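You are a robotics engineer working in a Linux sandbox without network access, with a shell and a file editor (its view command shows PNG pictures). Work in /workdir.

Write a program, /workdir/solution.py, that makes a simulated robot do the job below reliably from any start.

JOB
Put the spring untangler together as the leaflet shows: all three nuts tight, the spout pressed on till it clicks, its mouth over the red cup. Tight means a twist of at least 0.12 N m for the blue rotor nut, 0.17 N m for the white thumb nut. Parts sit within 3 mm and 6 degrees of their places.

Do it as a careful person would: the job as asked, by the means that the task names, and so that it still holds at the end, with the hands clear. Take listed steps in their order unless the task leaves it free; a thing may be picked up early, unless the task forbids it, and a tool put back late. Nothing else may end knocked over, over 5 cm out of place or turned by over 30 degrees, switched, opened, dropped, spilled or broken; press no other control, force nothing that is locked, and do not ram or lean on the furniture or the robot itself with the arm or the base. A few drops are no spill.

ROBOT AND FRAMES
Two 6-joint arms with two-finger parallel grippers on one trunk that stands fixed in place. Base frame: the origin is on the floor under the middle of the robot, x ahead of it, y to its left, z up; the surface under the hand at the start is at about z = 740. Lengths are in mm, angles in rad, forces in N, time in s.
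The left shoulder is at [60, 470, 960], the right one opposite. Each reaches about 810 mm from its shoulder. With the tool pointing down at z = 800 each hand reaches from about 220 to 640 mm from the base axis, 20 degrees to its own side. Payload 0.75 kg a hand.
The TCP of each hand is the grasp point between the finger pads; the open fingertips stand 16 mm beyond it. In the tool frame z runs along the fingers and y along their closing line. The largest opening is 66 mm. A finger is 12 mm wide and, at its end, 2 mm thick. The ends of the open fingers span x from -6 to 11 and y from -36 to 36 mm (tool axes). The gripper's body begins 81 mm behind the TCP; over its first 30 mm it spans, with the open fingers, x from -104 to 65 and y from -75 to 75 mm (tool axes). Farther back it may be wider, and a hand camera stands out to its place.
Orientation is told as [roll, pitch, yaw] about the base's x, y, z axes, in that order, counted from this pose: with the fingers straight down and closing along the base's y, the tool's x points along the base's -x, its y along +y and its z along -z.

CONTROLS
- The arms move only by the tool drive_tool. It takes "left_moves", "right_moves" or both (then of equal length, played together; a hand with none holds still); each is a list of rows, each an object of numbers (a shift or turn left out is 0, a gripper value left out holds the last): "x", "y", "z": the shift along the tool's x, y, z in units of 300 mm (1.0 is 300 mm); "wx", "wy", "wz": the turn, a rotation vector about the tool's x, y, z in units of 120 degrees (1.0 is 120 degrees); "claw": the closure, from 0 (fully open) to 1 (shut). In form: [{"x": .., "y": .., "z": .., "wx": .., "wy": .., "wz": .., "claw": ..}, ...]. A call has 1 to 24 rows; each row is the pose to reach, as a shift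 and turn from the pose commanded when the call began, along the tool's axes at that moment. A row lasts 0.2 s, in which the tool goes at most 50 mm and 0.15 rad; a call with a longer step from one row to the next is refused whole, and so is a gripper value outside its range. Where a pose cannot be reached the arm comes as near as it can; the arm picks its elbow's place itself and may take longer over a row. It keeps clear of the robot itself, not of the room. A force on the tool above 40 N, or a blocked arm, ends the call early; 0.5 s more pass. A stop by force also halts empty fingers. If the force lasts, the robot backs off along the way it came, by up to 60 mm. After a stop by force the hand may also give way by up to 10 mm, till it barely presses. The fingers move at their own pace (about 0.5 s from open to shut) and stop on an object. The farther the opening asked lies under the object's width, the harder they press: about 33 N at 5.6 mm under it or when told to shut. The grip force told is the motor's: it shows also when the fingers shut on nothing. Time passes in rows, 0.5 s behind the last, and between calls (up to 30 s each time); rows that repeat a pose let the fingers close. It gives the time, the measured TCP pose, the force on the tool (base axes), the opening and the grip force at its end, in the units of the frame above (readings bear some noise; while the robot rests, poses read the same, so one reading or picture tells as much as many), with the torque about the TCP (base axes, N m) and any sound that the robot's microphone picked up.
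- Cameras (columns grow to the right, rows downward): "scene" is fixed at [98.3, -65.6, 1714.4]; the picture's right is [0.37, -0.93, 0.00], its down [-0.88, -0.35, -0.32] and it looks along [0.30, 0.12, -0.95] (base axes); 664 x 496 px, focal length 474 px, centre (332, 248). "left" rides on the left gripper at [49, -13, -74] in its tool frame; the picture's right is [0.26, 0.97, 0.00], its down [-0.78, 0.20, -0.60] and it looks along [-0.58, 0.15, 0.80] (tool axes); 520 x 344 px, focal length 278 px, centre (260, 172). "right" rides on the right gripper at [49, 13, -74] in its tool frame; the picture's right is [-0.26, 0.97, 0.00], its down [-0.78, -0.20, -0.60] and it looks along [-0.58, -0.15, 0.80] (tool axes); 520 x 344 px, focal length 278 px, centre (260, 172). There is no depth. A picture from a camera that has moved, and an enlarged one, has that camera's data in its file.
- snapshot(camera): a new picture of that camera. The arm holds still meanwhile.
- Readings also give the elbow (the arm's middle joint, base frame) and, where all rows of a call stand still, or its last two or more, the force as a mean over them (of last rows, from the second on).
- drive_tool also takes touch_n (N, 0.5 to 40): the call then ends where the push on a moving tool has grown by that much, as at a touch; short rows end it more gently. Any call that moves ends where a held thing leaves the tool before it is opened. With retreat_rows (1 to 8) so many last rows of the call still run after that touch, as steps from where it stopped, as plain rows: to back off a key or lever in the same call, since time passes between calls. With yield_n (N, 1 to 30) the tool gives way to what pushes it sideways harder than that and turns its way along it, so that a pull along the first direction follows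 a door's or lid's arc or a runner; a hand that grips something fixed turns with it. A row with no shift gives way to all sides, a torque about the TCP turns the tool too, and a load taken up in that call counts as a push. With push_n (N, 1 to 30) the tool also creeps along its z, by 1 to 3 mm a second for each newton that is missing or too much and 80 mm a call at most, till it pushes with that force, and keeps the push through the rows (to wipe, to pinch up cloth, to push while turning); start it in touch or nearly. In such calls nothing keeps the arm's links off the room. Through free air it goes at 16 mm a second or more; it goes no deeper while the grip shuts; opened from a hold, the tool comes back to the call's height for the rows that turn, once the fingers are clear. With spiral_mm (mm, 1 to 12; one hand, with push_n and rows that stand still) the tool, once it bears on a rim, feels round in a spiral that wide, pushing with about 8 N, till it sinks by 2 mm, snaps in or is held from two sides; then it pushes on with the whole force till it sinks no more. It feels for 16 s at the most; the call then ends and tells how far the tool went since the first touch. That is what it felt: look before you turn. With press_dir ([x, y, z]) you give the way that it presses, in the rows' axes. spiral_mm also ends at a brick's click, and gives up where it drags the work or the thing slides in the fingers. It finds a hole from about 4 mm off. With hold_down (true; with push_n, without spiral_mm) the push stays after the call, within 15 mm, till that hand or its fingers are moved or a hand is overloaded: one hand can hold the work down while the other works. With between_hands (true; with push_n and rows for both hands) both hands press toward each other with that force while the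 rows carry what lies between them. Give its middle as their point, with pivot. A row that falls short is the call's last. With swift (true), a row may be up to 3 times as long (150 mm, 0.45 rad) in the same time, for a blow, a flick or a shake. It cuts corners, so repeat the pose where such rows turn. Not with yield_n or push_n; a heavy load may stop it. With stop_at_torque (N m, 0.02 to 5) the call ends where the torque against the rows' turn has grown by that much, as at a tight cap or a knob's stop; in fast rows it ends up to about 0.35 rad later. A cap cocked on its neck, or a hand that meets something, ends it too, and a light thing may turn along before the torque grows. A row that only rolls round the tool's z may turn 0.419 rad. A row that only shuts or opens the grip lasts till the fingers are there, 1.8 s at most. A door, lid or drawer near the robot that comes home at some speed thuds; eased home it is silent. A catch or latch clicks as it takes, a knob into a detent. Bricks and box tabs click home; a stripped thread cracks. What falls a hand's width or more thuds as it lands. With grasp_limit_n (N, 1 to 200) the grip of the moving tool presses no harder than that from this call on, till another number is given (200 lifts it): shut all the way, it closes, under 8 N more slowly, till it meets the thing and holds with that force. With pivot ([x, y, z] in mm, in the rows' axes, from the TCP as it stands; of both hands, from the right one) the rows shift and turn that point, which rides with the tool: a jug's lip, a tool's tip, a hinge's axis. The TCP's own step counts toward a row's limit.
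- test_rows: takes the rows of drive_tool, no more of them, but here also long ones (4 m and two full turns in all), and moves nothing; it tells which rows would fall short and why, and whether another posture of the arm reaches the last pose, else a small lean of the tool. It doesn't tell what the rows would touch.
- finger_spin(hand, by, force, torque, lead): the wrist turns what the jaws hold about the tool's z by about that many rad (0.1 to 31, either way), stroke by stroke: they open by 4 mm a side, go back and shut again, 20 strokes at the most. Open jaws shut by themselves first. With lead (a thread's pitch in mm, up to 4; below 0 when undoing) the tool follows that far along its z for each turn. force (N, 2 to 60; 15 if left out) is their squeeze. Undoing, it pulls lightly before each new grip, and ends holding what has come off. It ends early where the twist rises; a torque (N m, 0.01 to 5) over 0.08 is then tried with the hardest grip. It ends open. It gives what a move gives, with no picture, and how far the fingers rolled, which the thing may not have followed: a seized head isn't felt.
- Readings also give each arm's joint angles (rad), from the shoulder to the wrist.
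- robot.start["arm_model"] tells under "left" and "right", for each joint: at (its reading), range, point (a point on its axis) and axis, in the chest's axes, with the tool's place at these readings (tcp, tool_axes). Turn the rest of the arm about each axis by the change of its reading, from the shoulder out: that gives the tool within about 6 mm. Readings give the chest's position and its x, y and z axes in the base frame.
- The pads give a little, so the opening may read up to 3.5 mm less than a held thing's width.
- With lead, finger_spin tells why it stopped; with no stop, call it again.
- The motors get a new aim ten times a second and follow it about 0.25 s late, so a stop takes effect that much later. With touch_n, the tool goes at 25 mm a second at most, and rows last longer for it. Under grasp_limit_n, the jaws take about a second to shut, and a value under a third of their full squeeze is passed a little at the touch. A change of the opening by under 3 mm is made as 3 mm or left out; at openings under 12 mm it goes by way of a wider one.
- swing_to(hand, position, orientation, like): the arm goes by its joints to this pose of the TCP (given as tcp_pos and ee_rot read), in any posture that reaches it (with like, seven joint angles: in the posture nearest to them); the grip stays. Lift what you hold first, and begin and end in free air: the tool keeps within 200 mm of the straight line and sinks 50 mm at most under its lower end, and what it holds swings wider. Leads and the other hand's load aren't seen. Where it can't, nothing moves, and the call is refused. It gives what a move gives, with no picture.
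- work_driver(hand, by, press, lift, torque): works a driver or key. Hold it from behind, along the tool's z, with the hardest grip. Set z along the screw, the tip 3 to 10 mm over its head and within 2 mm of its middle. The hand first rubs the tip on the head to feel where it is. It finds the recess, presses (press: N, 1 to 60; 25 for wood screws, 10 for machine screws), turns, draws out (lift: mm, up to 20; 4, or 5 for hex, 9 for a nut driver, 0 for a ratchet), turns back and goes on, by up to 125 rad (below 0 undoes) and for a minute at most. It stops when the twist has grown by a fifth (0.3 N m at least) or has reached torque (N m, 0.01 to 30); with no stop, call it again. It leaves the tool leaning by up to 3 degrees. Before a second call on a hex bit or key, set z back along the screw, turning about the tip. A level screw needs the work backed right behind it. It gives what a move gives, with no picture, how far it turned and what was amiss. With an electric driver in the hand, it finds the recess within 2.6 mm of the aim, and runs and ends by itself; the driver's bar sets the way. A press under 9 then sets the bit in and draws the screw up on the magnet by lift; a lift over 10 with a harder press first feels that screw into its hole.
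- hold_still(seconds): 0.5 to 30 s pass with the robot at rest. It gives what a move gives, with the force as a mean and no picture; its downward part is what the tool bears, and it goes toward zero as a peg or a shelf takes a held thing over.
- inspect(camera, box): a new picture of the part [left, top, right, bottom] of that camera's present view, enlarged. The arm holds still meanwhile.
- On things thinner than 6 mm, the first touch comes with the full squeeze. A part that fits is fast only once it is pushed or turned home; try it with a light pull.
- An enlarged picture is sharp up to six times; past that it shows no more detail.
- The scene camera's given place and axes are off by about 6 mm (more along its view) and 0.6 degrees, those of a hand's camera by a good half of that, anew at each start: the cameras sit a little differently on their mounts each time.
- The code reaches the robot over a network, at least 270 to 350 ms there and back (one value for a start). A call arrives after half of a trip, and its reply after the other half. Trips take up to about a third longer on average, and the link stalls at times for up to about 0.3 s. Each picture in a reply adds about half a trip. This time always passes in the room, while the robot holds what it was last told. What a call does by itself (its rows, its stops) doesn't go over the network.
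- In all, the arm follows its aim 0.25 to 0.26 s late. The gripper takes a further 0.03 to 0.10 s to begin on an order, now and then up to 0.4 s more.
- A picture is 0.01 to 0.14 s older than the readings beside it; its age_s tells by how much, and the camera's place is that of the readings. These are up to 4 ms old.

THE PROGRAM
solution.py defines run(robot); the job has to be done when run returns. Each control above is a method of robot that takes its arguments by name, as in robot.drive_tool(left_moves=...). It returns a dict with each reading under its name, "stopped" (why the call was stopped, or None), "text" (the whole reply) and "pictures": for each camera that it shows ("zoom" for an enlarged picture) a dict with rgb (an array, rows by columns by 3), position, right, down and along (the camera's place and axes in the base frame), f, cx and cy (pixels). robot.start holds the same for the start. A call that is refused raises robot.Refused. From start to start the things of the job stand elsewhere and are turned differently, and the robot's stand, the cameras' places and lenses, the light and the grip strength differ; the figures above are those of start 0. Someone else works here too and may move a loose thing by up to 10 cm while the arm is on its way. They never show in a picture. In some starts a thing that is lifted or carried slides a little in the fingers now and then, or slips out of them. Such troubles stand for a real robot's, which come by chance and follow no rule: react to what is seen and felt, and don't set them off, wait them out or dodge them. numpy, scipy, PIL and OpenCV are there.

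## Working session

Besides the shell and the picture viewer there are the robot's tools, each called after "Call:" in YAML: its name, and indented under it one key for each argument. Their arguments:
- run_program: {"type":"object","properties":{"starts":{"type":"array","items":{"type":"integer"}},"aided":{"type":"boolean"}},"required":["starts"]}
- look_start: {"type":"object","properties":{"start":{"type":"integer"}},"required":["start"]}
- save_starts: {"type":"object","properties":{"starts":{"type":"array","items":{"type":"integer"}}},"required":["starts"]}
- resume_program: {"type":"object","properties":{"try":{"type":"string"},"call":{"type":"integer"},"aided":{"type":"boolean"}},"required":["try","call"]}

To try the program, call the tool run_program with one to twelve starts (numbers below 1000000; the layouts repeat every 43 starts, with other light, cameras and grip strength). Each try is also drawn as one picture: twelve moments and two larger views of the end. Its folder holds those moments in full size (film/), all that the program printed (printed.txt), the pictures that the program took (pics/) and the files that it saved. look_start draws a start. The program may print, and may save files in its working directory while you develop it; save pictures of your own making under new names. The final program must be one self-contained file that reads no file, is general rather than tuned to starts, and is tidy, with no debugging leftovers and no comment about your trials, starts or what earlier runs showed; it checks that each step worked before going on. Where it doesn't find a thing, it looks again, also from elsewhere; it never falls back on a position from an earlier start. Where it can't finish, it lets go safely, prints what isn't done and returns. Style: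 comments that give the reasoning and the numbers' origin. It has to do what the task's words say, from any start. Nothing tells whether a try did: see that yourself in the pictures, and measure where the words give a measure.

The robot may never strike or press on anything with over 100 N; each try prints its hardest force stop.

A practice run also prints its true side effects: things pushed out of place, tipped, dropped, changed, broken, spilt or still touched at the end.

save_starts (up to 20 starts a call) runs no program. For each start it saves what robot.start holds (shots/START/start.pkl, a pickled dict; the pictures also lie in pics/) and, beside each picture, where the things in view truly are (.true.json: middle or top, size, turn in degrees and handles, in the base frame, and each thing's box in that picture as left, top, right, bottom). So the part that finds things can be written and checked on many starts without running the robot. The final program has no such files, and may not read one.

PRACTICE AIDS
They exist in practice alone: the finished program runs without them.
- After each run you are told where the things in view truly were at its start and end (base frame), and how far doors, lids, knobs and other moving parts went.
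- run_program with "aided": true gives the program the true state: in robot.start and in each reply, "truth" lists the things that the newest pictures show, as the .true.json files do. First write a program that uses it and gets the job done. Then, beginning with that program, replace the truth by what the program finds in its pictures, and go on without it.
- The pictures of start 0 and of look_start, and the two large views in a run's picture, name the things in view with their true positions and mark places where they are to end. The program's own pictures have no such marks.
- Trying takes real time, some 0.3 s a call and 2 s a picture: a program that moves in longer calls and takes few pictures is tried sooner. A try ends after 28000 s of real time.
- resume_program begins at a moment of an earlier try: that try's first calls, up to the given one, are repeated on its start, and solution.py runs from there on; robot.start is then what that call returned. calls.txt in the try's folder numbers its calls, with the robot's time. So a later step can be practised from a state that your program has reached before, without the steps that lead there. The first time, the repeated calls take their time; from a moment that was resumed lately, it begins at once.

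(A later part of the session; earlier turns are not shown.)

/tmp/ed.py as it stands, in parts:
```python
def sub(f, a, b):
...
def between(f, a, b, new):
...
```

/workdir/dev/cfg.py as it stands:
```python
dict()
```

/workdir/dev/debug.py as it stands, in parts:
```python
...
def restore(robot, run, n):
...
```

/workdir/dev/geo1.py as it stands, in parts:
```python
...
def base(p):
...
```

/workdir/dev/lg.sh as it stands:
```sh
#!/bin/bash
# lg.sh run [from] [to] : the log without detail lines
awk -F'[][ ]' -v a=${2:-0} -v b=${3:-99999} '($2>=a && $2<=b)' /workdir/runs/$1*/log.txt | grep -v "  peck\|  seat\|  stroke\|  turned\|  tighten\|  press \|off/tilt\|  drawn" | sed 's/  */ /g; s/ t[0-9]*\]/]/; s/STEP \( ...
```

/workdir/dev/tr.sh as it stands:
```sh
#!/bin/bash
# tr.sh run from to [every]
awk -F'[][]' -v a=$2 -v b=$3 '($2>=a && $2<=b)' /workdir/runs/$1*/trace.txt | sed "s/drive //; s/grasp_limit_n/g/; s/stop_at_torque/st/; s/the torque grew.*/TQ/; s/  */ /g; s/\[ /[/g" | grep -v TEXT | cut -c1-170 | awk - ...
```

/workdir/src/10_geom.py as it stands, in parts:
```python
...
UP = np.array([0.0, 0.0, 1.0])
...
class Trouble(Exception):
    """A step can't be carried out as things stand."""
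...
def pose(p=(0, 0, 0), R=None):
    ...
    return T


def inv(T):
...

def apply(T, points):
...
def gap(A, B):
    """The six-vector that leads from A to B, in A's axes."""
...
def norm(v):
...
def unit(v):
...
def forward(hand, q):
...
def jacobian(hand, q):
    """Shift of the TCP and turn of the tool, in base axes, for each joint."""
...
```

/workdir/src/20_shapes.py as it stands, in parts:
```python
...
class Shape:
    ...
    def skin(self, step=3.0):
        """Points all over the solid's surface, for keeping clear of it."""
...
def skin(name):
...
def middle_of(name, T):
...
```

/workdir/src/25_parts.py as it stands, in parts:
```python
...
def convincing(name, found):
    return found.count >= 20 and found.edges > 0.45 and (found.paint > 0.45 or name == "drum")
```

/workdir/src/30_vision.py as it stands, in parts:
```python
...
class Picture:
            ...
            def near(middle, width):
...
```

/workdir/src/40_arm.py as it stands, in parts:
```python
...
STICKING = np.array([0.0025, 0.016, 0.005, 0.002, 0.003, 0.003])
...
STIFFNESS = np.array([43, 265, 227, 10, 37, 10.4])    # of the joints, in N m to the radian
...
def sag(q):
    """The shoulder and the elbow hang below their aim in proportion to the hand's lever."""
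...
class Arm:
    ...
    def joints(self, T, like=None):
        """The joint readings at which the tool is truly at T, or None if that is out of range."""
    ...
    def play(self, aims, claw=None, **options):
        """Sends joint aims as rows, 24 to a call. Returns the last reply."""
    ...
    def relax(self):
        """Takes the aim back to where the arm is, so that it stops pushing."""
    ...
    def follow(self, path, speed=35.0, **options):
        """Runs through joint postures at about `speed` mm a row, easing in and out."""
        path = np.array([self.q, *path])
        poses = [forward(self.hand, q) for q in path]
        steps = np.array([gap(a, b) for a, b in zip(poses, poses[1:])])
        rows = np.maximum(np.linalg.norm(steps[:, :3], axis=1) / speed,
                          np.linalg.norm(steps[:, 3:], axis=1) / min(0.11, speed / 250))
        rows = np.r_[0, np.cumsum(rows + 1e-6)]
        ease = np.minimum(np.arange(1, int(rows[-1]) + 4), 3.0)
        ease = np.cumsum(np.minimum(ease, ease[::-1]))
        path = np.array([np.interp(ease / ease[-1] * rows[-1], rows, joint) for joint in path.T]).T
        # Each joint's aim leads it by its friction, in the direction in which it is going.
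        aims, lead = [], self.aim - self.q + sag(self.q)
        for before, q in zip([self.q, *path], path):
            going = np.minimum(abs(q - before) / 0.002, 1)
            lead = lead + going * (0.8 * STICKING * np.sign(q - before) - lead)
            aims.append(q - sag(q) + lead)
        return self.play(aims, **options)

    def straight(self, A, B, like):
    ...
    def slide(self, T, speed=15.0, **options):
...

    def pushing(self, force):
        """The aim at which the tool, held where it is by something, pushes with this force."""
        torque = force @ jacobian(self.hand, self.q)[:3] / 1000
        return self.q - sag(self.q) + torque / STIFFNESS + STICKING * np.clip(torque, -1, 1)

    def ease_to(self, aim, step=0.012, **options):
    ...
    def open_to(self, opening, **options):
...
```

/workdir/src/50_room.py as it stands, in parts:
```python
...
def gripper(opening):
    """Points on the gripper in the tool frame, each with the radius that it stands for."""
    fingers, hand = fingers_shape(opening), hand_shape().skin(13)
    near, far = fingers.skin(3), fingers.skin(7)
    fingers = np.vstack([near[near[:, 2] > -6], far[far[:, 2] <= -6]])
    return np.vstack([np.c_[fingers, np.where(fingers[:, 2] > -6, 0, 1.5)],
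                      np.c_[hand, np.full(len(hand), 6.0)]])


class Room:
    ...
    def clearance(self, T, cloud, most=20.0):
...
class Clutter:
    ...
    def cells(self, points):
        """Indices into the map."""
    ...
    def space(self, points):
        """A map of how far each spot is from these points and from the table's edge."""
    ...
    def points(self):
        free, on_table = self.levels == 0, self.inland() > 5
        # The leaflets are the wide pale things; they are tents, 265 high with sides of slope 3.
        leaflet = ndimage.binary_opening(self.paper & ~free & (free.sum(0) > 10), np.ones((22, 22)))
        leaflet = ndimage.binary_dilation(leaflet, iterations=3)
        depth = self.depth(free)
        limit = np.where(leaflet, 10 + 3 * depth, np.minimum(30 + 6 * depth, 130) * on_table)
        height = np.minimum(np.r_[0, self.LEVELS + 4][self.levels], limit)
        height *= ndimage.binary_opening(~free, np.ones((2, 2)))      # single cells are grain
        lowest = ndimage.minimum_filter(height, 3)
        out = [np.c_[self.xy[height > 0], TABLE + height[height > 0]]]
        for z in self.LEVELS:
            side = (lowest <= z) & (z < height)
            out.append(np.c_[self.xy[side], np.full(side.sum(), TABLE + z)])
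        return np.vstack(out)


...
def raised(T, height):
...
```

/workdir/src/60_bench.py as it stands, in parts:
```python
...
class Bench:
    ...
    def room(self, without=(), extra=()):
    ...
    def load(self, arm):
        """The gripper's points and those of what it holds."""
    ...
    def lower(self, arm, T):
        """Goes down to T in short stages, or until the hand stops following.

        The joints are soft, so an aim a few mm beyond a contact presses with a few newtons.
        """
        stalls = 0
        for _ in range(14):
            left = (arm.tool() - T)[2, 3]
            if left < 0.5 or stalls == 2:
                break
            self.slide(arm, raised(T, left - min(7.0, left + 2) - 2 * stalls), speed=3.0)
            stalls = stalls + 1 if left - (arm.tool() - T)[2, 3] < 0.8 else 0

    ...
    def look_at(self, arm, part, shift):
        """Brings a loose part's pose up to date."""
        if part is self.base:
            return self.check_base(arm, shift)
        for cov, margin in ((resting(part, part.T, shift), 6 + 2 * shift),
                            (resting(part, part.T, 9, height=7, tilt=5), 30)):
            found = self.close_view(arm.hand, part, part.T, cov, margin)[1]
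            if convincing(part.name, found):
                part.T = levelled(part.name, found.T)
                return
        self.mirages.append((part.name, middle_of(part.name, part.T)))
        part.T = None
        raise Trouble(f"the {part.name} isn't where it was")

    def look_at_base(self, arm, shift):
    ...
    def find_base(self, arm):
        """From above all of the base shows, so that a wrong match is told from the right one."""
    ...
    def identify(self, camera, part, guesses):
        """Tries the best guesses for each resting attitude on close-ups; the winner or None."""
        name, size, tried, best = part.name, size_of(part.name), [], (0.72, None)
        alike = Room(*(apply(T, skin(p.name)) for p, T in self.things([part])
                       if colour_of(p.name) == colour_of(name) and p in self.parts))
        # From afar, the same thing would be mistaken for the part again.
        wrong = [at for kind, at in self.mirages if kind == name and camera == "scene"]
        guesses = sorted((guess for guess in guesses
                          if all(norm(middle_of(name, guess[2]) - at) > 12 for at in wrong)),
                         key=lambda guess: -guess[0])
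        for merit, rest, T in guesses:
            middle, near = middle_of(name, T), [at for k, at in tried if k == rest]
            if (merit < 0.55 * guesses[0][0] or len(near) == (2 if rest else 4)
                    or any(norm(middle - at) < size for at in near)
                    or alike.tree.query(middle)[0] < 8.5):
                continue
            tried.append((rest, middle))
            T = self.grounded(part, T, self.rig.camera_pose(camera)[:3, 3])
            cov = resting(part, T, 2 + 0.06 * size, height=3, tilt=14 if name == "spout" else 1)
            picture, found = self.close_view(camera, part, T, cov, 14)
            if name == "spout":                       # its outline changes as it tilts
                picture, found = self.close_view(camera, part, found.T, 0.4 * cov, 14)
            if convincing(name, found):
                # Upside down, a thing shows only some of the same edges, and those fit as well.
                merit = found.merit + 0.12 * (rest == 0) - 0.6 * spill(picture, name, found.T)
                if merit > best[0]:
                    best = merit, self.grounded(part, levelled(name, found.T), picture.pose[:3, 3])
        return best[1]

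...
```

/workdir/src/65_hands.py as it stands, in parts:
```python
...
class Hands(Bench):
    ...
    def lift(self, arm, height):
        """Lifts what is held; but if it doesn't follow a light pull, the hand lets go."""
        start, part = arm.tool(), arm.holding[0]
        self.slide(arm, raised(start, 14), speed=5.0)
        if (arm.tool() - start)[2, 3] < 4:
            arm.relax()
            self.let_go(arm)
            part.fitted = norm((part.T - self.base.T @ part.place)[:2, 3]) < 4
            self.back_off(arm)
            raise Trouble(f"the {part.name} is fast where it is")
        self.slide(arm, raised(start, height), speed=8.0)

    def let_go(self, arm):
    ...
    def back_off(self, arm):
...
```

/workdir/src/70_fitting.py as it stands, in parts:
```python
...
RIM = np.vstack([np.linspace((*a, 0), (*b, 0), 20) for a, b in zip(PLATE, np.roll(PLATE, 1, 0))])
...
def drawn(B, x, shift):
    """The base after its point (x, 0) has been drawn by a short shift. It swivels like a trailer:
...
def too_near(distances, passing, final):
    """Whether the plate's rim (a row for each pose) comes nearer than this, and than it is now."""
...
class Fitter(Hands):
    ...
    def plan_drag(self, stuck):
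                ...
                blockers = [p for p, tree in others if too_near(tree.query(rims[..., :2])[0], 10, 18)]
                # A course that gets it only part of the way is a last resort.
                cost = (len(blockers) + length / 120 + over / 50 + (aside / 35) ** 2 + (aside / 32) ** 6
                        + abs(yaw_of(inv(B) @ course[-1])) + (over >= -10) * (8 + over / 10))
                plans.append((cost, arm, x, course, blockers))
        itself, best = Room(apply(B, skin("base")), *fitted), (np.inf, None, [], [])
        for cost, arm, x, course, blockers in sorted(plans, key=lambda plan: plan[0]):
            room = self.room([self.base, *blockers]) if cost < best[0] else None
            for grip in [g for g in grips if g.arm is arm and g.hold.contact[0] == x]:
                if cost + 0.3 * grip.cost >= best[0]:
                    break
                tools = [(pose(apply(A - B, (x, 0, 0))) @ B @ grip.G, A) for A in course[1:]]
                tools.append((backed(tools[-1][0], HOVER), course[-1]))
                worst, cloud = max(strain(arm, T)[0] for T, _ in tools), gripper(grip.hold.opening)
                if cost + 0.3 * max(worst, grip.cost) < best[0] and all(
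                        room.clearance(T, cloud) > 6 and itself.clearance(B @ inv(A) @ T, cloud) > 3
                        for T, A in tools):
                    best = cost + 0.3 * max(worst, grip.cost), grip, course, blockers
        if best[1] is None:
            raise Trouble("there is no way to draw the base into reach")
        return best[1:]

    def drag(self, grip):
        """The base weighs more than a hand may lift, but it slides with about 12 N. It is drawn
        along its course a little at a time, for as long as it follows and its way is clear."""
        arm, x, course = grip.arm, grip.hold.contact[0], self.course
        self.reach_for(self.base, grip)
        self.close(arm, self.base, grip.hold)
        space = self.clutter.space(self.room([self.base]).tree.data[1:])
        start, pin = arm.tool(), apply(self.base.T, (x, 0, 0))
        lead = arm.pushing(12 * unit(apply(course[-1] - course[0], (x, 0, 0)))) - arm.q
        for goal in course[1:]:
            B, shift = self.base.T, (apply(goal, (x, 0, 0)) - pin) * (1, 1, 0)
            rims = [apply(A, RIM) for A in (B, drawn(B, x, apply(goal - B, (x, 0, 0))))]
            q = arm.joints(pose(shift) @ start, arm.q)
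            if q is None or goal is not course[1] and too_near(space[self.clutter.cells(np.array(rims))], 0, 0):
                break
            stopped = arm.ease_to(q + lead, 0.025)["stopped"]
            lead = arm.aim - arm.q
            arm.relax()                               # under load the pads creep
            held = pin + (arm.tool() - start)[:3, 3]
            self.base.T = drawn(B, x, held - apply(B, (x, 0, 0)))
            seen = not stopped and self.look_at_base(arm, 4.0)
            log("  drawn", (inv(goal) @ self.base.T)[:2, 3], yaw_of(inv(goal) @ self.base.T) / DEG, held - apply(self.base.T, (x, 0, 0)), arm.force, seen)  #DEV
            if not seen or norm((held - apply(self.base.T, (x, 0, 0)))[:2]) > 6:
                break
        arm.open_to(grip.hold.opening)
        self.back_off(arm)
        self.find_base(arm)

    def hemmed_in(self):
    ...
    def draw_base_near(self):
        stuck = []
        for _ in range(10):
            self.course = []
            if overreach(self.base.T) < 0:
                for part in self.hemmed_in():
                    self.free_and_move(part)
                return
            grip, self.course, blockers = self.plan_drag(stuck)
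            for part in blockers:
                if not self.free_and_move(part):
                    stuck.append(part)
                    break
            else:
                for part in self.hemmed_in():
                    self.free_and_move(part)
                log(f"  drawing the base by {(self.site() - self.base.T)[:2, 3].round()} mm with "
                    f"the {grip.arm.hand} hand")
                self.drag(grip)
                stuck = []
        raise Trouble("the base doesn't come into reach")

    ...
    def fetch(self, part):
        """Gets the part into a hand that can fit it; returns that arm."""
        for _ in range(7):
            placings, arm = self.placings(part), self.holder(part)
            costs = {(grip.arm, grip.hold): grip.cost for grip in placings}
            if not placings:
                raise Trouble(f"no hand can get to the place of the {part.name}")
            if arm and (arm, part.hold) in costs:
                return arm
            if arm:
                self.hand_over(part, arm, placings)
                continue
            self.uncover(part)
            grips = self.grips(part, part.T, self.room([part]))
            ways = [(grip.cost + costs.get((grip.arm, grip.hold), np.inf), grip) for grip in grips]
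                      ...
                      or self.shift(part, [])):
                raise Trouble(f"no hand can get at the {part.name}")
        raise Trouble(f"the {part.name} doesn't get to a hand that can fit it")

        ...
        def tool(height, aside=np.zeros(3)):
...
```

```bash
cd /workdir && cat dev/sim.py
```

```text
# sim.py [-v] ids... : kinematic dry run. id = start + 100*variant (variant 0 = the real layout)
import os, sys, json, glob
os.makedirs('/tmp/h', exist_ok=True); os.chdir('/tmp/h')
for f in sorted(glob.glob('/workdir/src/*.py')) + ['/workdir/dev/debug.py']: exec(compile(open(f).read(), f, 'exec'))
V = '-v' in sys.argv; LOG = []
def log(*a):
    LOG.append(' '.join(map(str, a)))
    if V and not LOG[-1].startswith(('  peck', '  seat', '  stroke')): print(LOG[-1], flush=True)
def tr(*a): pass
OK = dict(stopped=None, text='')
def play(self, aims, claw=None, **k):
    self.aim = aims[-1]; self.q = self.aim + sag(self.aim + sag(self.aim))
    if claw is not None: self.opening = WIDEST * (1 - claw)
    return OK
def follow(self, path, *a, **k): self.q = np.array(path[-1]); self.forget_aim(); return OK
def home_in(self, T, *a, **k):
    q = self.joints(T, self.q)
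    if q is None: log('  home_in out of range'); return False
    self.q = q; self.forget_aim(); return True
Arm.play, Arm.follow, Arm.home_in = play, follow, home_in
Arm.dip = lambda s, d: s.home_in(raised(s.tool(), -d))
Rig.snapshot = lambda s, c: None
Clutter.carve = lambda s, p: None
_init = Room.__init__
def init(self, *clouds):
    _init(self, *clouds); P = self.tree.data[1:]; self.low = (P.min(0) if len(P) else np.zeros(3)) - 42
    I = ((P - self.low) / 13).astype(int); g = np.zeros((I.max(0) if len(P) else np.zeros(3, int)) + 5, np.uint8); g[tuple(I.T)] = 1; self.g = ndimage.maximum_filter(g, 5); self.top = np.array(g.shape) - 1
def clearance(self, T, cloud, most=20.0):
    P = apply(T, cloud[:, :3]); r = cloud[:, 3]
    if most <= 20:
        I = np.minimum(np.maximum(((P - self.low) / 13).astype(int), 0), self.top); k = self.g[I[:, 0], I[:, 1], I[:, 2]] > 0; P, r = P[k], r[k]
        if not len(P): return most
        most = min(most, float((self.tree.query(P[::16], distance_upper_bound=most + 6)[0] - r[::16]).min()))
    return min(float((self.tree.query(P, distance_upper_bound=max(most, -5) + 6)[0] - r).min()), most)
Room.__init__, Room.clearance = init, clearance
_points = Clutter.points
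def points(self):
    if 'memo' not in self.__dict__: self.memo = _points(self)
    return self.memo
Clutter.points = points
_inland = Clutter.inland
def inland(self):
    if 'memo2' not in self.__dict__: self.memo2 = _inland(self)
    return self.memo2
Clutter.inland = inland
RNG = np.random.default_rng(0)
class Sim(Job):
    def look_at(s, arm, part, shift): pass
    def look_at_base(s, arm, shift): return True
    def measure_held(s, arm, camera=None): return True
    def seat(s, part, *a, **k): return np.r_[0, 0, max(part.height, 0), 0, 0, 0]
    def close(s, arm, part, hold): arm.opening = hold.width
    def lower(s, arm, T): arm.home_in(T)
    def press_home(s, part, arm): part.tight = True
    def review(s): pass
    def search(s, parts): return parts
    def set_down(s, arm, T): Job.set_down(s, arm, pose((*RNG.normal(size=2) * 1.5, 0)) @ T)
    def screw(s, part, stop_short=0.0):
        arm = s.take_nut(part); a, b = s.stroke(part, arm); s.back_off(arm); part.height = stop_short
        if abs(a - b) < 1.2: log('  SHORT STROKE', part.name, abs(a - b))
    def drag(s, grip):
        s.reach_for(s.base, grip); x = grip.hold.contact[0]
        B = s.course[-1] @ pose((x, 0, 0)) @ flat(*RNG.normal(size=2) * 3, RNG.normal() * (0.03 + 0.0006 * x), 0) @ pose((-x, 0, 0))
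        grip.arm.home_in(pose(apply(B - s.base.T, (x, 0, 0))) @ grip.arm.tool()); s.base.T = B; s.back_off(grip.arm); s.find_base(grip.arm)
        log('  by the', 'dish' if x else 'shaft')
def vary(job, rng):
    parts = [job.base] + job.parts; olds = [p.T for p in parts]
    for p in parts: p.T = None
    for p, T in zip(parts, olds):
        space = np.minimum(job.clutter.space(job.room().tree.data[1:]), job.clutter.depth(job.clutter.levels > 0))
        tree = cKDTree(job.room().tree.data[:, :2]); m = middle_of(p.name, T); free = job.clutter.depth(job.clutter.levels > 0)
        for k in range(3000):
            xy = m[:2] + rng.uniform(-1, 1, 2) * (35 if p is job.base else 60 + k / 20)
            if p is not job.base and (rng.random() < 0.15 or 'nut' in p.name): xy = rng.uniform((220, -230), (620, 300))
            A = flat(*xy, rng.uniform(-PI, PI)) @ RESTS[p.name][rng.integers(2) * (p.name == 'spout')]
            P = apply(A, skin(p.name)[::3])
            if xy[0] < 620 and free[job.clutter.cells(P)].min() > 4 and tree.query(P[:, :2])[0].min() > 8 and (p.name != 'base' or True):
                inside = [q for q in parts if q.T is not None and norm((middle_of(q.name, q.T) - middle_of(p.name, A))[:2]) < 42]
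                if not inside: break
        p.T = A
def one(i):
    del LOG[:]; t0 = time.time(); DBG['robot'] = None
    job = _U(open('/workdir/dev/lay/%d.pkl' % (i % 100), 'rb')).load(); job.__class__ = Sim
    job.__dict__.update(course=[], doubts=set(), mirages=[]); job.rig.clicked = False
    if i >= 100: vary(job, np.random.default_rng(i))
    if V: draw_map(job, '/tmp/h/m0.png')
    done = True
    try:
        for k, (title, step) in enumerate(job.steps()[2:]):
            if V: print(title)
            for attempt in range(3):
                try:
                    if attempt: job.recover(afresh=attempt % 2 == 0)
                    step(); break
                except Trouble as t: log('  TROUBLE', t)
            else: done = False; break
            if V and k == 0: draw_map(job, '/tmp/h/m1.png')
    except Exception: done = False; log('  TROUBLE', traceback.format_exc()[-700:])
    if V:
        draw_map(job, '/tmp/h/m2.png'); cv2.imwrite('/workdir/pics/a.png', np.hstack([cv2.resize(cv2.imread('/tmp/h/m%d.png' % k)[:, 100:860], None, fx=.6, fy=.6, interpolation=cv2.INTER_AREA) for k in range(3)]))
    moves = [l.split('moving the ')[1].split(' with')[0].replace('white nut', 'wn').replace('blue nut', 'bn') for l in LOG if 'moving the' in l]
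    drags = [l.split('by ')[1].replace(' mm with the', '').replace(' hand', '').replace('.', '') for l in LOG if 'drawing' in l or 'by the' in l]
    odd = list(dict.fromkeys(l.strip() for l in LOG if 'TROUBLE' in l or 'SHORT' in l or 'range' in l))
    return done, len(moves), '%d %s %.0fs %s | %s %s' % (i, 'ok' if done else 'FAIL', time.time() - t0, ' '.join(drags), ','.join(moves), ' ; '.join(odd))
if __name__ == '__main__':
    from multiprocessing import Pool
    cv2.setNumThreads(1); [usable_holds(n) for n in HOLDS]
    ids = [j for a in sys.argv[1:] if a[0] != '-' for j in (range(int(a.split('-')[0]), int(a.split('-')[1]) + 1) if '-' in a else [int(a)])]
    out = []
    for r in (map(one, ids) if len(ids) == 1 else Pool(2).imap(one, ids)):
        out.append(r)
        if '-q' not in sys.argv or 'TROUBLE' in r[2] or 'SHORT' in r[2]: print(r[2], flush=True)
    print('ok', sum(r[0] for r in out), 'of', len(out), 'moves %.1f' % np.mean([r[1] for r in out]))
```

```bash
cd /workdir && dev/tr.sh 029_start10 322 337; echo; grep -h "drawn\|drawing" runs/028_start1[0134]/log.txt | cut -c1-150 | head -50
```

```text
[322] l 6 [517.9 19.4 837.8] F [-8.2 7.7 1.3] M [0.05 0.19 -0.06] o 21.3 0.1 
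[323] l 2 [519.2 15.8 839.3] F [4.3 -3.1 1. ] M [0.16 0.14 -0.13] o 21.3 0.0 
[324] l 1 [518.7 17. 838.4] F [-2.7 2.2 -0.8] M [-0.14 -0.15 0.09] o 21.3 0.0 
[325] l 1 [518.2 16.6 842.5] F [-9. 7.4 -0.6] M [-0.15 -0.21 0.08] o 21.3 0.1 
[326] l 2 [519.5 18.5 841.7] F [-4.8 6.6 0.7] M [-0.13 -0.09 0.06] o 21.3 0.0 
[327] l 1 [518.1 17. 841.4] F [-3.2 2.6 1.3] M [0.02 0.05 0.01] o 21.3 0.1 
[327] home True 5
[328] l 2 [517.8 16.9 841.1] F [3.4 -1.4 2.9] M [0.16 0.28 -0.07] o 7.5 32.6 {'g': 200} 
[329] l 10 [501.3 51.1 835.8] F [-2.1 3. 0.4] M [-0.1 -0.06 0.05] o 0.0 24.1 stopped in row 10 (left hand): the held thing left the tool; the commanded pose is now the me
[330] l 1 [501.3 51. 835.9] F [-2.1 1.2 0.4] M [-0.08 -0.04 0.06] o 0.0 24.3 
[330] # drawn [-9.91 -0.33] 0.07502669368978666 [0. 0. -5.2] [-2.1 1.2 0.4] False
[331] l 2 [502.7 51.9 836.2] F [-0.9 0.6 0.8] M [0. 0.05 0.03] o 21.0 0.0 
[332] l 7 [498.7 58.5 849.3] F [8.8 -7.9 -4.1] M [-0.14 -0.16 0.09] o 21.0 0.0 
[333] l 5 [492.9 71.5 878.2] F [7.5 -7.1 -2.4] M [-0.18 -0.17 0.12] o 21.0 0.1 
[334] l 9 [502.9 153.6 1021.9] F [2.4 -2. -4. ] M [-0.13 -0.2 0.06] o 21.0 0.0 
[335] fit base left f531 e0.82 p0.94 n581 [18.7 10.03 -0.09] [-0.02 -0.05 1.28] [510.8 29.32 739.91] 0.2s
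[336] fit base left f510 e0.80 p0.95 n582 [0.13 0.04 -0.12] [-0.01 -0.05 0.01] [510.84 29.36 739.88] 0.2s
[337] fit base left f583 e0.82 p0.95 n582 [0.6 -0.26 -0.08] [-0.02 -0.06 -0.01] [510.56 28.97 739.92] 0.1s
[337] # drawing the base by [-104. 121.] mm with the left hand

[225 t348]   drawing the base by [-98. 139.] mm with the left hand
[238 t370]   drawn [-3.86  3.48] -0.3756606139963397 [ 0.    0.   -4.58] [-1.5  0.7  0.2] False
[246 t379]   drawing the base by [-86.  84.] mm with the left hand
[261 t403]   drawn [-1.19  0.15] 2.1189000198136956 [-1.59  1.71 -0.23] [ 15.6 -14.6   5.7] True
[265 t408]   drawn [4.29 1.97] 1.478470093336077 [-2.9   4.71 -1.68] [ 15.8 -14.2   5. ] True
[266 t414]   drawn [2.34 2.56] 1.3548504694769794 [ 0.    0.   -3.01] [ 1.3  0.1 -0.2] False
[274 t424]   drawing the base by [-36.  35.] mm with the left hand
[290 t449]   drawn [-0.55 -1.19] 1.9476939936218272 [-0.97  3.98 -2.23] [ 13.8 -11.8   3.9] True
[294 t454]   drawn [5.41 1.03] 2.0544524479941133 [-2.57  7.1  -2.62] [ 16.  -15.3   4.5] True
[286 t461]   drawing the base by [-165.  146.] mm with the left hand
[308 t492]   drawn [-3.59 -1.15] 5.7056925102547495 [ 0.64  1.1  -0.2 ] [ 18.7 -15.6   6.1] True
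[312 t499]   drawn [-2.19  0.84] 11.393772929181095 [-0.75  3.62 -0.11] [ 18.2 -12.9   6.4] True
[316 t505]   drawn [2.14 3.64] 15.00683673595565 [-0.66  5.32 -0.26] [ 19.9 -11.3   5.5] True
[320 t511]   drawn [5.2  3.13] 18.71262022819356 [-1.05  6.75 -1.3 ] [ 18.4 -10.3   2.8] True
[327 t524]   drawing the base by [-67.  60.] mm with the left hand
[343 t549]   drawn [-0.17 -2.41] 0.5844058632191327 [-2.1   4.28 -2.31] [ 15.8 -14.5   6.8] True
[347 t554]   drawn [5.27 0.25] 0.3948652507353392 [-3.14  6.13 -2.78] [ 16.4 -14.    3.5] True
[316 t424]   drawing the base by [-83. 125.] mm with the left hand
[333 t448]   drawn [0.05 1.61] -4.271893219918297 [-2.04  0.43  0.06] [ 10.6 -19.    8.2] True
[336 t454]   drawn [4.93 2.62] -5.148931913701605 [-3.39  0.9  -0.19] [ 12.7 -19.7   8.1] True
[340 t458]   drawn [ 8.76 -0.82] -7.368472562117619 [-8.26  2.91 -2.86] [ 12.  -17.2   6. ] True
[347 t471]   drawing the base by [-41.  57.] mm with the left hand
[362 t494]   drawn [1.38 4.13] 0.3575000464762521 [-3.51  1.19 -1.73] [  9.8 -16.7   7.1] True
[366 t498]   drawn [7.22 5.16] 2.0819500039565066 [-6.17  3.31 -2.15] [ 13.5 -17.7   6.5] True
```

```bash
cd /workdir && export OMP_NUM_THREADS=1 OPENBLAS_NUM_THREADS=1 && python3 dev/sim.py -v 11 | tail -40; python3 -c "
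import cv2
a=cv2.imread('/tmp/h/m0.png'); cv2.imwrite('/workdir/pics/a.png', a[60:620,200:1120])"; ls runs/029_start11 | head -40; dev/lg.sh 029_start11
```

```text
draw the base into reach
  moving the spout with the right hand
  moving the rotor with the right hand
  moving the blue nut with the right hand
  moving the white nut with the left hand
  moving the spout with the right hand
  drawing the base by [-111.  -67.] mm with the right hand
  by the shaft
put the rotor on
screw the blue nut tight
put the drum on
put the lid on
run the first white nut down
  moving the white nut with the right hand
screw the second white nut tight
screw the first white nut tight
put the cup in its dish
press the spout on
  passing the spout to the right hand
put the funnel in its socket
  moving the funnel with the right hand
look the work over
11 ok 22s [-111  -67] right the shaft | spout,rotor,bn,wn,spout,wn,funnel 
ok 1 of 1 moves 7.0
calls.txt
film
film.png
fits
homes.pkl
log.txt
map.png
moves.pkl
pics
printed.txt
solution.py
state_0.pkl
state_1027.pkl
state_1094.pkl
state_142.pkl
state_337.pkl
state_377.pkl
state_521.pkl
state_564.pkl
state_630.pkl
state_718.pkl
state_847.pkl
state_86.pkl
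state_881.pkl
state_926.pkl
trace.txt
[0] S0 [85] calibrated on 1 + 16 + 16 views, which miss by 0.9 to 4.8 standard deviations [86] S1 [142] S2 [142] moving spout r [171] moving rotor r [199] moving blue nut r [227] moving white nut l [234] white nut isn't where it was [260] drawing base by [-111. -67.] mm r [285] drawing base by [-94. -57.] mm r [314] drawing base by [-50. -32.] mm r [337] S3 [377] S4 [521] S5 [564] S6 [630] S7 [718] S8 [718] moving white nut l [847] S9 [881] S10 [926] S11 [947] passing spout to right hand [969] fingers didn't close on spout as they should [973] passing spout to right hand [1027] S12 [1027] moving funnel r [1094] S13 [1108] END at step 14 of 14 
```

View /workdir/pics/a.png

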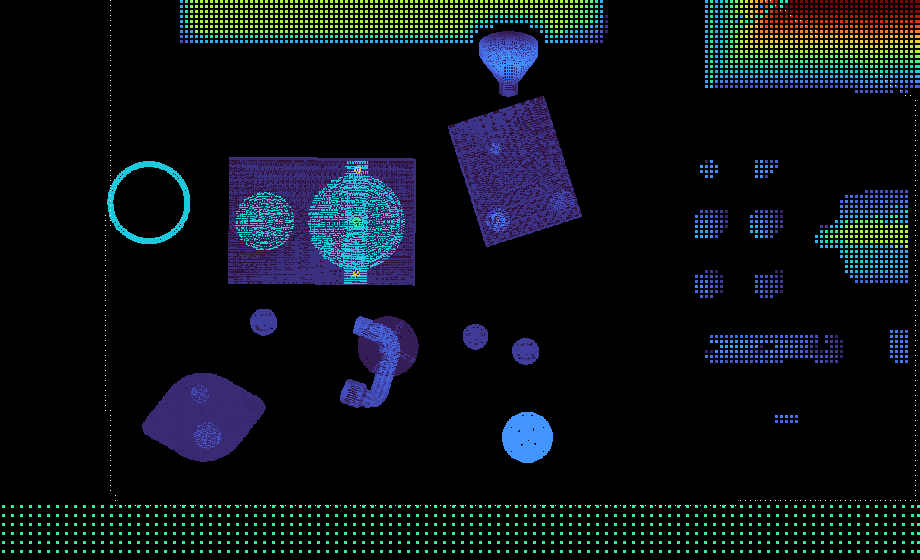

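```bash
cd /workdir && cat > /tmp/e1.py <<'EOF'
import sys; sys.path.insert(0,'/workdir/dev')
from ed import *
# b: long rows
sub('40_arm.py', '''        aims, lead = [], self.aim - self.q + sag(self.q)
''', '''        aims, lead = [self.aim], self.aim - self.q + sag(self.q)
''')
sub('40_arm.py', '''            aims.append(q - sag(q) + lead)
        return self.play(aims, **options)
''', '''            aim = q - sag(q) + lead
            step = gap(forward(self.hand, aims[-1]), forward(self.hand, aim))
            count = int(max(norm(step[:3]) / 47, norm(step[3:]) / 0.14)) + 1       # a row's limits
            aims += list(np.linspace(aims[-1], aim, count + 1)[1:])
        return self.play(aims[1:], **options)
''')
# a: pushing
sub('40_arm.py', '''    def pushing(self, force):
        """The aim at which the tool, held where it is by something, pushes with this force."""
        torque = force @ jacobian(self.hand, self.q)[:3] / 1000
        return self.q - sag(self.q) + torque / STIFFNESS + STICKING * np.clip(torque, -1, 1)
''', '''    def pushing(self, force, going=None):
        """The aim at which the tool pushes with this force while the joints are `going` that way,
        or while something holds it where it is."""
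        torque = force @ jacobian(self.hand, self.q)[:3] / 1000
        going = torque if going is None else going / 0.02
        return self.q - sag(self.q) + torque / STIFFNESS + STICKING * np.clip(going, -1, 1)
''')
between('70_fitting.py', '''        lead = arm.pushing(12 * unit(''', '''            held = pin +''', '''        pull = 11 * unit(apply(course[-1] - course[0], (x, 0, 0))) + 3 * UP
        lead = None
        for goal in course[1:]:
            B, shift = self.base.T, (apply(goal, (x, 0, 0)) - pin) * (1, 1, 0)
            rims = [apply(A, RIM) for A in (B, drawn(B, x, apply(goal - B, (x, 0, 0))))]
            q = arm.joints(pose(shift) @ start, arm.q)
            if q is None or goal is not course[1] and too_near(space[self.clutter.cells(np.array(rims))], 0, 0):
                break
            lead = arm.pushing(pull, q - arm.q) - arm.q + sag(arm.q)
            stopped = arm.ease_to(q - sag(q) + lead)["stopped"]
''')
sub('70_fitting.py', '''        lead = None
''', '')
sub('70_fitting.py', '''        arm.open_to(grip.hold.opening)
        self.back_off(arm)
        self.find_base(arm)
''', '''        arm.relax()
        arm.open_to(grip.hold.opening)
        self.back_off(arm)
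        self.find_base(arm)
''')
sub('70_fitting.py', '''            for grip in [g for g in grips if g.arm is arm and g.hold.contact[0] == x]:
                if cost + 0.3 * grip.cost >= best[0]:
                    break
''', '''            way = unit(apply(course[-1] - B, (x, 0, 0)))
            for grip in [g for g in grips if g.arm is arm and g.hold.contact[0] == x]:
                # A pull across the pads is held by their shape, one along them by friction only.
                total = cost + 1.2 * (1 - (way @ (B @ grip.G)[:3, 1]) ** 2)
                if total + 0.3 * grip.cost >= best[0]:
                    continue
''')
sub('70_fitting.py', '''                if cost + 0.3 * max(worst, grip.cost) < best[0] and all(
                        room.clearance(T, cloud) > 6 and itself.clearance(B @ inv(A) @ T, cloud) > 3
                        for T, A in tools):
                    best = cost + 0.3 * max(worst, grip.cost), grip, course, blockers
''', '''                total += 0.3 * max(worst, grip.cost)
                if total < best[0] and all(
                        room.clearance(T, cloud) > 6 and itself.clearance(B @ inv(A) @ T, cloud) > 3
                        for T, A in tools):
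                    best = total, grip, course, blockers
''')
sub('70_fitting.py', '''        for _ in range(10):
            self.course = []''', '''        for _ in range(14):
            self.course = []''')
# c: lift
sub('65_hands.py', '''        self.slide(arm, raised(start, 14), speed=5.0)
        if (arm.tool() - start)[2, 3] < 4:
            arm.relax()
            self.let_go(arm)
            part.fitted = norm((part.T - self.base.T @ part.place)[:2, 3]) < 4
            self.back_off(arm)
            raise Trouble(f"the {part.name} is fast where it is")
        self.slide(arm, raised(start, height), speed=8.0)
''', '''        for pull in (14, 24):
            self.slide(arm, raised(start, pull), speed=5.0)
            if (arm.tool() - start)[2, 3] > 4:
                return self.slide(arm, raised(start, height), speed=8.0)
        arm.relax()
        self.let_go(arm)
        part.fitted = norm((part.T - self.base.T @ part.place)[:2, 3]) < 4
        self.back_off(arm)
        raise Trouble(f"the {part.name} is fast where it is")
''')
# e: convincing / mirages
sub('25_parts.py', '''    return found.count >= 20 and found.edges > 0.45 and (found.paint > 0.45 or name == "drum")''',
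 '''    """The drum has no colour of its own, and glare can hide the lid's."""
    paint = found.paint > 0.45 or name == "drum" or name == "lid" and found.edges > 0.7
    return found.count >= 20 and found.edges > 0.45 and paint''')
sub('60_bench.py', '''        self.mirages.append((part.name, middle_of(part.name, part.T)))
        part.T = None
        raise Trouble(f"the {part.name} isn't where it was")
''', '''        self.doubt_place(part)
        raise Trouble(f"the {part.name} isn't where it was")

    def doubt_place(self, part):
        """The part has to be found anew, and near here only a hand's camera will be believed."""
        self.mirages.append((part.name, middle_of(part.name, part.T)))
        part.T = None
''')
sub('60_bench.py', '''                          if all(norm(middle_of(name, guess[2]) - at) > 12 for at in wrong)),''',
 '''                          if all(norm(middle_of(name, guess[2]) - at) > 9 + 0.4 * size for at in wrong)),''')
sub('70_fitting.py', '''                raise Trouble(f"no hand can get at the {part.name}")''', '''                self.doubt_place(part)
                raise Trouble(f"no hand can get at the {part.name}")''')
# f: clutter margin
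sub('50_room.py', '''        lowest = ndimage.minimum_filter(height, 3)
''', '''        # Thin things such as springs show smaller than they are.
        height = np.maximum(height, ndimage.maximum_filter((height + 4) * (height > 0) * ~leaflet, 3))
        lowest = ndimage.minimum_filter(height, 3)
''')
# g: between the finger bases
sub('50_room.py', '''    near, far = fingers.skin(3), fingers.skin(7)
    fingers = np.vstack([near[near[:, 2] > -6], far[far[:, 2] <= -6]])
''', '''    near, far = fingers.skin(3), fingers.skin(7)
    # Toward the rail the fingers' roots reach across, so nothing can pass between them there.
    roots = np.mgrid[-20:28:9, -opening / 2:opening / 2 + 1:7, -75:-49:8].reshape(3, -1).T
    fingers = np.vstack([near[near[:, 2] > -6], far[far[:, 2] <= -6], roots])
''')
EOF
python3 /tmp/e1.py; dev/lg.sh 029_start10; grep -n "stopped in\|force" runs/029_start10/trace.txt | cut -c1-260 | head -20
```

```text
[0] S0 [87] calibrated on 1 + 16 + 16 views, which miss by 1.0 to 2.5 standard deviations [88] S1 [142] S2 [142] moving blue nut l [169] moving drum l [193] moving lid l [214] there is nowhere to set lid down [224] drawing base by [-98. 139.] mm l [249] fingers didn't close on base as they should [287] moving lid l [311] drawing base by [-104. 147.] mm l [337] drawing base by [-104. 121.] mm l [363] drawing base by [-92. 106.] mm l [386] drawing base by [-79. 90.] mm l [408] drawing base by [-72. 69.] mm l [431] drawing base by [-53. 60.] mm l [451] drawing base by [-40. 44.] mm l [472] S3 [513] S4 [658] S5 [664] drum isn't where it was [734] S6 [734] moving lid l [736] drive_tool was refused: row 20 steps farther than a row can; nothing moved [744] moving lid l [821] base is nowhere to be seen [887] S7 [887] moving white nut r [1003] S8 [1003] moving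 white nut r [1131] S9 [1163] S10 [1201] S11 [1220] passing spout to left hand [1274] S12 [1319] S13 [1338] END at step 14 of 14 
255:[245] drive l 2 [512.9  24.9 857.7] F [-3.6  2.5  3.4] M [-0.1  -0.4   0.23] o 23.4 17.9  stopped in row 2 (left hand): the force on the tool passed its limit at 40 N (the readings are from after the stop); the commanded pose is now the measured one
256:[245]    TEXT stops so far: 1, the hardest at 40 N | stopped in row 2 (left hand): the force on the tool passed its limit at 40 N (the readings are from after the stop); the commanded pose is now the measured one
389:[329] drive l 10 [501.3  51.1 835.8] F [-2.1  3.   0.4] M [-0.1  -0.06  0.05] o 0.0 24.1  stopped in row 10 (left hand): the held thing left the tool; the commanded pose is now the measured one
390:[329]    TEXT stops so far: 1, the hardest at 40 N | stopped in row 10 (left hand): the held thing left the tool; the commanded pose is now the measured one
437:[355] drive l 9 [487.   63.2 836. ] F [-0.4  1.   0.8] M [-0.02  0.07  0.01] o 0.0 26.3  stopped in row 9 (left hand): the held thing left the tool; the commanded pose is now the measured one
438:[355]    TEXT stops so far: 1, the hardest at 40 N | stopped in row 9 (left hand): the held thing left the tool; the commanded pose is now the measured one
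479:[378] drive l 8 [475.   76.9 836.1] F [-0.4  0.7  0.9] M [ 0.05  0.13 -0.04] o 0.0 25.7  stopped in row 8 (left hand): the held thing left the tool; the commanded pose is now the measured one
480:[378]    TEXT stops so far: 1, the hardest at 40 N | stopped in row 8 (left hand): the held thing left the tool; the commanded pose is now the measured one
517:[399] drive l 8 [463.2  91.9 836.1] F [ 0.  -0.2  1. ] M [ 0.09  0.16 -0.09] o 0.0 25.7  stopped in row 8 (left hand): the held thing left the tool; the commanded pose is now the measured one
518:[399]    TEXT stops so far: 1, the hardest at 40 N | stopped in row 8 (left hand): the held thing left the tool; the commanded pose is now the measured one
559:[422] drive l 9 [448.8 109.  835.3] F [ 0.7 -0.1  0. ] M [ 0.11  0.14 -0.05] o 0.0 26.1  stopped in row 9 (left hand): the held thing left the tool; the commanded pose is now the measured one
560:[422]    TEXT stops so far: 1, the hardest at 40 N | stopped in row 9 (left hand): the held thing left the tool; the commanded pose is now the measured one
597:[443] drive l 7 [443.6 122.4 835.4] F [ 0.9 -0.4  3. ] M [ 0.11  0.22 -0.04] o 0.0 26.1  stopped in row 7 (left hand): the held thing left the tool; the commanded pose is now the measured one
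598:[443]    TEXT stops so far: 1, the hardest at 40 N | stopped in row 7 (left hand): the held thing left the tool; the commanded pose is now the measured one
635:[464] drive l 8 [430.7 139.1 835.4] F [0.3 0.6 0.4] M [0.09 0.24 0.02] o 0.0 26.0  stopped in row 8 (left hand): the held thing left the tool; the commanded pose is now the measured one
636:[464]    TEXT stops so far: 1, the hardest at 40 N | stopped in row 8 (left hand): the held thing left the tool; the commanded pose is now the measured one
1062:[651] drive l 21 [443.4 123.1 858.6] F [ 3.1 -3.   2.2] M [ 0.14  0.26 -0.13] o 21.9 33.2 {'stop_at_torque': 0.22} stopped in row 4 (left hand): the torque grew by the amount asked; the commanded pose is now the measured one
1063:[651]    TEXT stops so far: 1, the hardest at 40 N | stopped in row 4 (left hand): the torque grew by the amount asked; the commanded pose is now the measured one
1067:[653] drive l 20 [443.6 123.1 858.6] F [ 2.4 -2.5  1.3] M [ 0.14  0.26 -0.15] o 21.9 32.9 {'stop_at_torque': 0.22} stopped in row 4 (left hand): the torque grew by the amount asked; the commanded pose is now the measured one
1068:[653]    TEXT stops so far: 1, the hardest at 40 N | stopped in row 4 (left hand): the torque grew by the amount asked; the commanded pose is now the measured one
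```

```bash
cd /workdir && dev/tr.sh 029_start10 238 249; cat dev/st.py | head -20; cat dev/full.py; grep -n "drawing base\|Job\b" dev/full.py | head
```

```text
[238] l 1 [505.1 34.9 858.8] F [-7.6 7.3 3.4] M [-0.22 -0.13 0.14] o 23.4 17.2 
[239] l 1 [504.5 34.3 859.1] F [-6.3 6.6 1.1] M [-0.06 -0.22 0.08] o 23.4 16.7 
[240] l 1 [503.2 34. 858.6] F [1.2 1.1 1.7] M [0.01 -0.23 0.02] o 23.4 17.4 
[240] home True 8
[241] fit base left f278 e0.76 p0.90 n142 [0.7 1.18 -0.15] [-0.08 -0.01 -0.3 ] [509.66 21.98 739.7 ] 0.2s
[242] l 6 [510.8 26.4 857.7] F [-19.3 18.7 19.1] M [0.14 0.01 0.23] o 23.7 18.0 
[243] l 2 [511.4 25.8 857.6] F [-14.8 15.3 20.1] M [0.25 0.26 0.21] o 23.4 17.2 
[244] l 2 [513.2 24.4 857.3] F [-17.3 17.5 27.2] M [0.31 0.14 0.26] o 23.7 17.7 
[245] l 2 [512.9 24.9 857.7] F [-3.6 2.5 3.4] M [-0.1 -0.4 0.23] o 23.4 17.9 stopped in row 2 (left hand): the force on the tool passed its limit at 40 N (the readings ar
[245] home False 3
[246] l 2 [512.8 24.9 857.7] F [1.1 -1. 4.1] M [0.18 0.16 0. ] o 23.4 32.0 {'g': 200} 
[247] l 2 [512.5 24.8 857.9] F [-6.5 4.7 0.8] M [-0.23 -0.26 0.16] o 23.4 17.1 {'g': 200} 
[248] l 7 [506.6 33.7 867.7] F [7.6 -6.9 -4.1] M [-0.13 -0.15 0.09] o 23.4 17.0 
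[249] l 5 [504.5 50.6 893. ] F [14. -11.1 -4.9] M [-0.11 -0.26 0.39] o 24.0 19.3 
[249] # the fingers didn't close on the base as they should
# st.py run call name : why can't this part be gripped in a saved state; draws the map to pics/a.png
import sys; RUN, N, NAME = sys.argv[1], int(sys.argv[2]), sys.argv[3]; sys.argv=['x']
exec(open('/workdir/dev/sim.py').read().split("if __name__")[0])
job = restore(None, RUN, N); job.__class__ = Sim
draw_map(job, '/tmp/h/m.png'); cv2.imwrite('/workdir/pics/a.png', cv2.imread('/tmp/h/m.png')[60:, 100:900])
exec('for p in job.loose():' + open('/workdir/dev/why.py').read().split('for p in job.loose():')[1])
def check_truth(job):
    """Compares the believed poses of the loose parts with the truth."""
    ts = [t for t in DBG['truth'] if t['name'] in NAMES]
    b = [t for t in ts if NAMES[t['name']] == 'base']
    if not b or job.base.T is None: return
    E = job.base.T @ inv(true_pose(b[0])); out = []
    for p in job.loose() + [job.board] * (job.board.T is not None):
        c = [apply(E, t['centre']) for t in ts if NAMES[t['name']] == p.name]
        if c: out.append('%s %.0f/%.0f' % (p.name, min(norm(x - middle_of(p.name, p.T)) for x in c), tilt_of(p.T) / DEG))
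    log('   off/tilt:', ', '.join(out))
def go_on(job, first, last=99):
    steps = job.steps(); k = first
    try:
        while k < min(len(steps), last):
            job.next_step = k; checkpoint(job); log('STEP', k, steps[k][0])
            if not job.persist(steps[k][1]): break
            if k == 1: draw_map(job, 'map.png'); check_truth(job)
            k += 1
        job.leave()
    except Exception:
        log(traceback.format_exc()[-1500:])
    log('END at step', k, 'of', len(steps)); finish()
def run(robot):
    cfg = eval(open('/workdir/dev/cfg.py').read())
    if cfg.get('resume'):
        job = restore(robot, *cfg['resume']); go_on(job, job.next_step, cfg.get('last', 99))
    else: go_on(Job(robot), 0, cfg.get('last', 99))
27:    else: go_on(Job(robot), 0, cfg.get('last', 99))
```

```bash
cd /workdir && export OMP_NUM_THREADS=1 OPENBLAS_NUM_THREADS=1 && cat > /tmp/g.py <<'EOF'
import sys; sys.argv=['x']
exec(open('/workdir/dev/sim.py').read().split("if __name__")[0])
job = restore(None, '029_start10', 142)
M = pickle.load(open('/workdir/runs/029_start10/moves.pkl','rb'))
for m in M:
    if 228 <= m[0] <= 249:
        T = job.arms[m[1]].tool(m[6]); B = job.base.T.copy(); B[:2,3] = (509.66, 21.98)
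        print(m[0], T[:3,3].round(1), T[:3,2].round(2), [apply(inv(T) @ B, (0, y, 166)).round(1) for y in (52,-52)], apply(inv(T)@B, (0,0,109.6)).round(1))
EOF
python3 /tmp/g.py
```

```text
232 [502.9  38.  858.7] [ 0.22 -0.45 -0.87] [array([-61.4,  43.9, -19.3]), array([-15.9, -45.9, -45.1])] [-10.5  -0.8  16.7]
242 [510.8  26.4 857.7] [ 0.23 -0.46 -0.86] [array([-50.4,  41.8, -26.1]), array([ -4.8, -47.7, -52.9])] [ 1.3 -2.7  8.9]
248 [506.6  33.7 867.7] [ 0.23 -0.46 -0.86] [array([-52.6,  42.3, -13.2]), array([ -6.8, -47. , -40.2])] [-0.8 -2.1 21.7]
249 [504.5  50.6 893. ] [ 0.23 -0.46 -0.86] [array([-54.3,  35.1,  17.3]), array([ -6.2, -52.8, -10.4])] [-1.1 -8.1 51.7]
```

```bash
cd /workdir && dev/tr.sh 029_start10 214 237; ls runs/029_start10/fits | awk -F_ '$1>=214 && $1<=260' | tr '\n' ' '
```

```text
[214] fit lid left f330 e0.81 p0.92 n207 [0.29 -0.16 0.08] [-0.15 0.16 1.03] [409.91 196. 775.13] 0.1s
[214] # there is nowhere to set the lid down
[215] l 19 [252. 399.6 1101.5] F [4.3 -1.2 1.9] M [-0.09 -0.18 -0.01] o 23.1 32.8 
[216] fit base scene f2347 e0.73 p0.94 n726 [-0.1 0. 0.02] [-0.01 0.08 -0.03] [508.62 22.97 739.87] 0.1s
[217] fit rotor scene f3168 e0.89 p1.00 n237 [0.03 -0.02 -0.55] [-0.11 -0.01 0.02] [310.53 33.76 739.45] 0.1s
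[217] fit rotor scene f3168 e0.72 p1.00 n237 [0.04 -0.05 -0.56] [0.03 0.09 -2.03] [310.55 33.76 739.44] 0.1s
[217] fit rotor scene f3168 e0.70 p1.00 n237 [0.02 -0.05 -0.57] [0.03 0.1 -0.11] [310.55 33.76 739.43] 0.1s
[217] fit rotor scene f3168 e0.68 p1.00 n237 [0.01 -0.05 -0.57] [0.05 0.08 -0. ] [310.55 33.76 739.43] 0.1s
[217] fit rotor scene f3168 e0.70 p1.00 n233 [-0.01 -0.05 -0.56] [0.05 0.08 0.54] [310.55 33.75 739.44] 0.1s
[217] fit rotor scene f3168 e0.74 p1.00 n233 [-0.02 -0.05 -0.57] [0.07 0.06 1.2 ] [310.55 33.76 739.43] 0.1s
[218] fit blue nut scene f3168 e0.83 p0.95 n130 [0.59 -0.06 0. ] [-0.03 0.17 0. ] [302.19 107.52 739.6 ] 0.1s
[219] fit drum scene f3168 e0.73 p0.56 n440 [0.83 -0.57 -0.39] [-0.14 -0.07 -0. ] [564.08 198.28 738.81] 0.1s
[220] fit white nut scene f3200 e0.82 p0.96 n134 [-0.02 0.01 -0.06] [0.2 0.23 -0. ] [573.7 -292.07 739.94] 0.1s
[221] fit white nut scene f3168 e0.85 p0.97 n134 [0.03 0.02 0.01] [0.15 0.08 0. ] [396.88 -181.05 740.01] 0.2s
[222] fit cup scene f3200 e0.98 p0.79 n268 [0.11 -0.26 -0.18] [-0.42 -0.18 0. ] [296.29 -232.83 739.82] 0.1s
[223] fit spout scene f3168 e0.68 p1.00 n220 [-0.19 0.49 0.11] [-0.37 -0.01 -0.13] [362.87 -118.41 770.39] 0.2s
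[224] fit funnel scene f3168 e0.96 p0.94 n279 [0.01 0. -0.02] [0. -0.01 0. ] [475.51 -210.13 739.98] 0.3s
[224] # drawing the base by [-98. 139.] mm with the left hand
[225] l 2 [251. 400.3 1100.5] F [1.9 -1.3 -0.4] M [-0.02 -0.22 0.04] o 23.4 16.7 {'g': 200} 
[226] l 23 [500.2 49.7 888.7] F [1.6 -0.7 2.1] M [0.17 0.17 -0.11] o 23.4 17.4 
[227] l 2 [500. 49.8 888.2] F [1.3 -1.7 2. ] M [0.19 0.19 -0.09] o 23.4 17.0 
[229] fit base left f343 e0.81 p1.00 n180 [0.23 -0.14 -0.09] [0. 0.02 -0.04] [508.46 22.65 739.76] 0.3s
[230] fit base left f363 e0.80 p1.00 n180 [0.24 -0.03 -0.11] [-0.04 -0. 0.02] [508.58 22.61 739.74] 0.2s
[231] l 2 [499.6 49.6 887.4] F [0. -0.1 1.7] M [0.15 0.11 -0.05] o 23.4 17.3 
[232] l 5 [502.9 38. 858.7] F [-12.9 12.2 6.1] M [0. -0.02 0.05] o 23.4 17.6 
[233] l 1 [503.6 37.5 858.9] F [-14.1 13.5 7.1] M [0.2 0.28 -0.07] o 23.7 18.0 
[234] l 1 [504.6 36.5 858.9] F [-13. 13.2 8.8] M [0.23 0.37 -0.04] o 23.4 17.6 
[235] l 1 [504.5 36.4 858.8] F [-15.7 15.6 6.5] M [0.12 -0.12 0.09] o 23.4 17.2 
[236] l 1 [505.5 35.2 858.7] F [-6.6 8.8 5.6] M [0.28 0.16 0. ] o 23.4 17.7 
[237] l 1 [505.5 35.3 858.7] F [-4.6 6.4 3.9] M [-0.07 -0.08 0.13] o 23.4 17.2 
0214_lid.jpg 0216_base.jpg 0217_rotor.jpg 0218_bluenut.jpg 0219_drum.jpg 0220_whitenut.jpg 0221_whitenut.jpg 0222_cup.jpg 0223_spout.jpg 0224_funnel.jpg 0229_base.jpg 0230_base.jpg 0241_base.jpg 0255_lid.jpg 
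```

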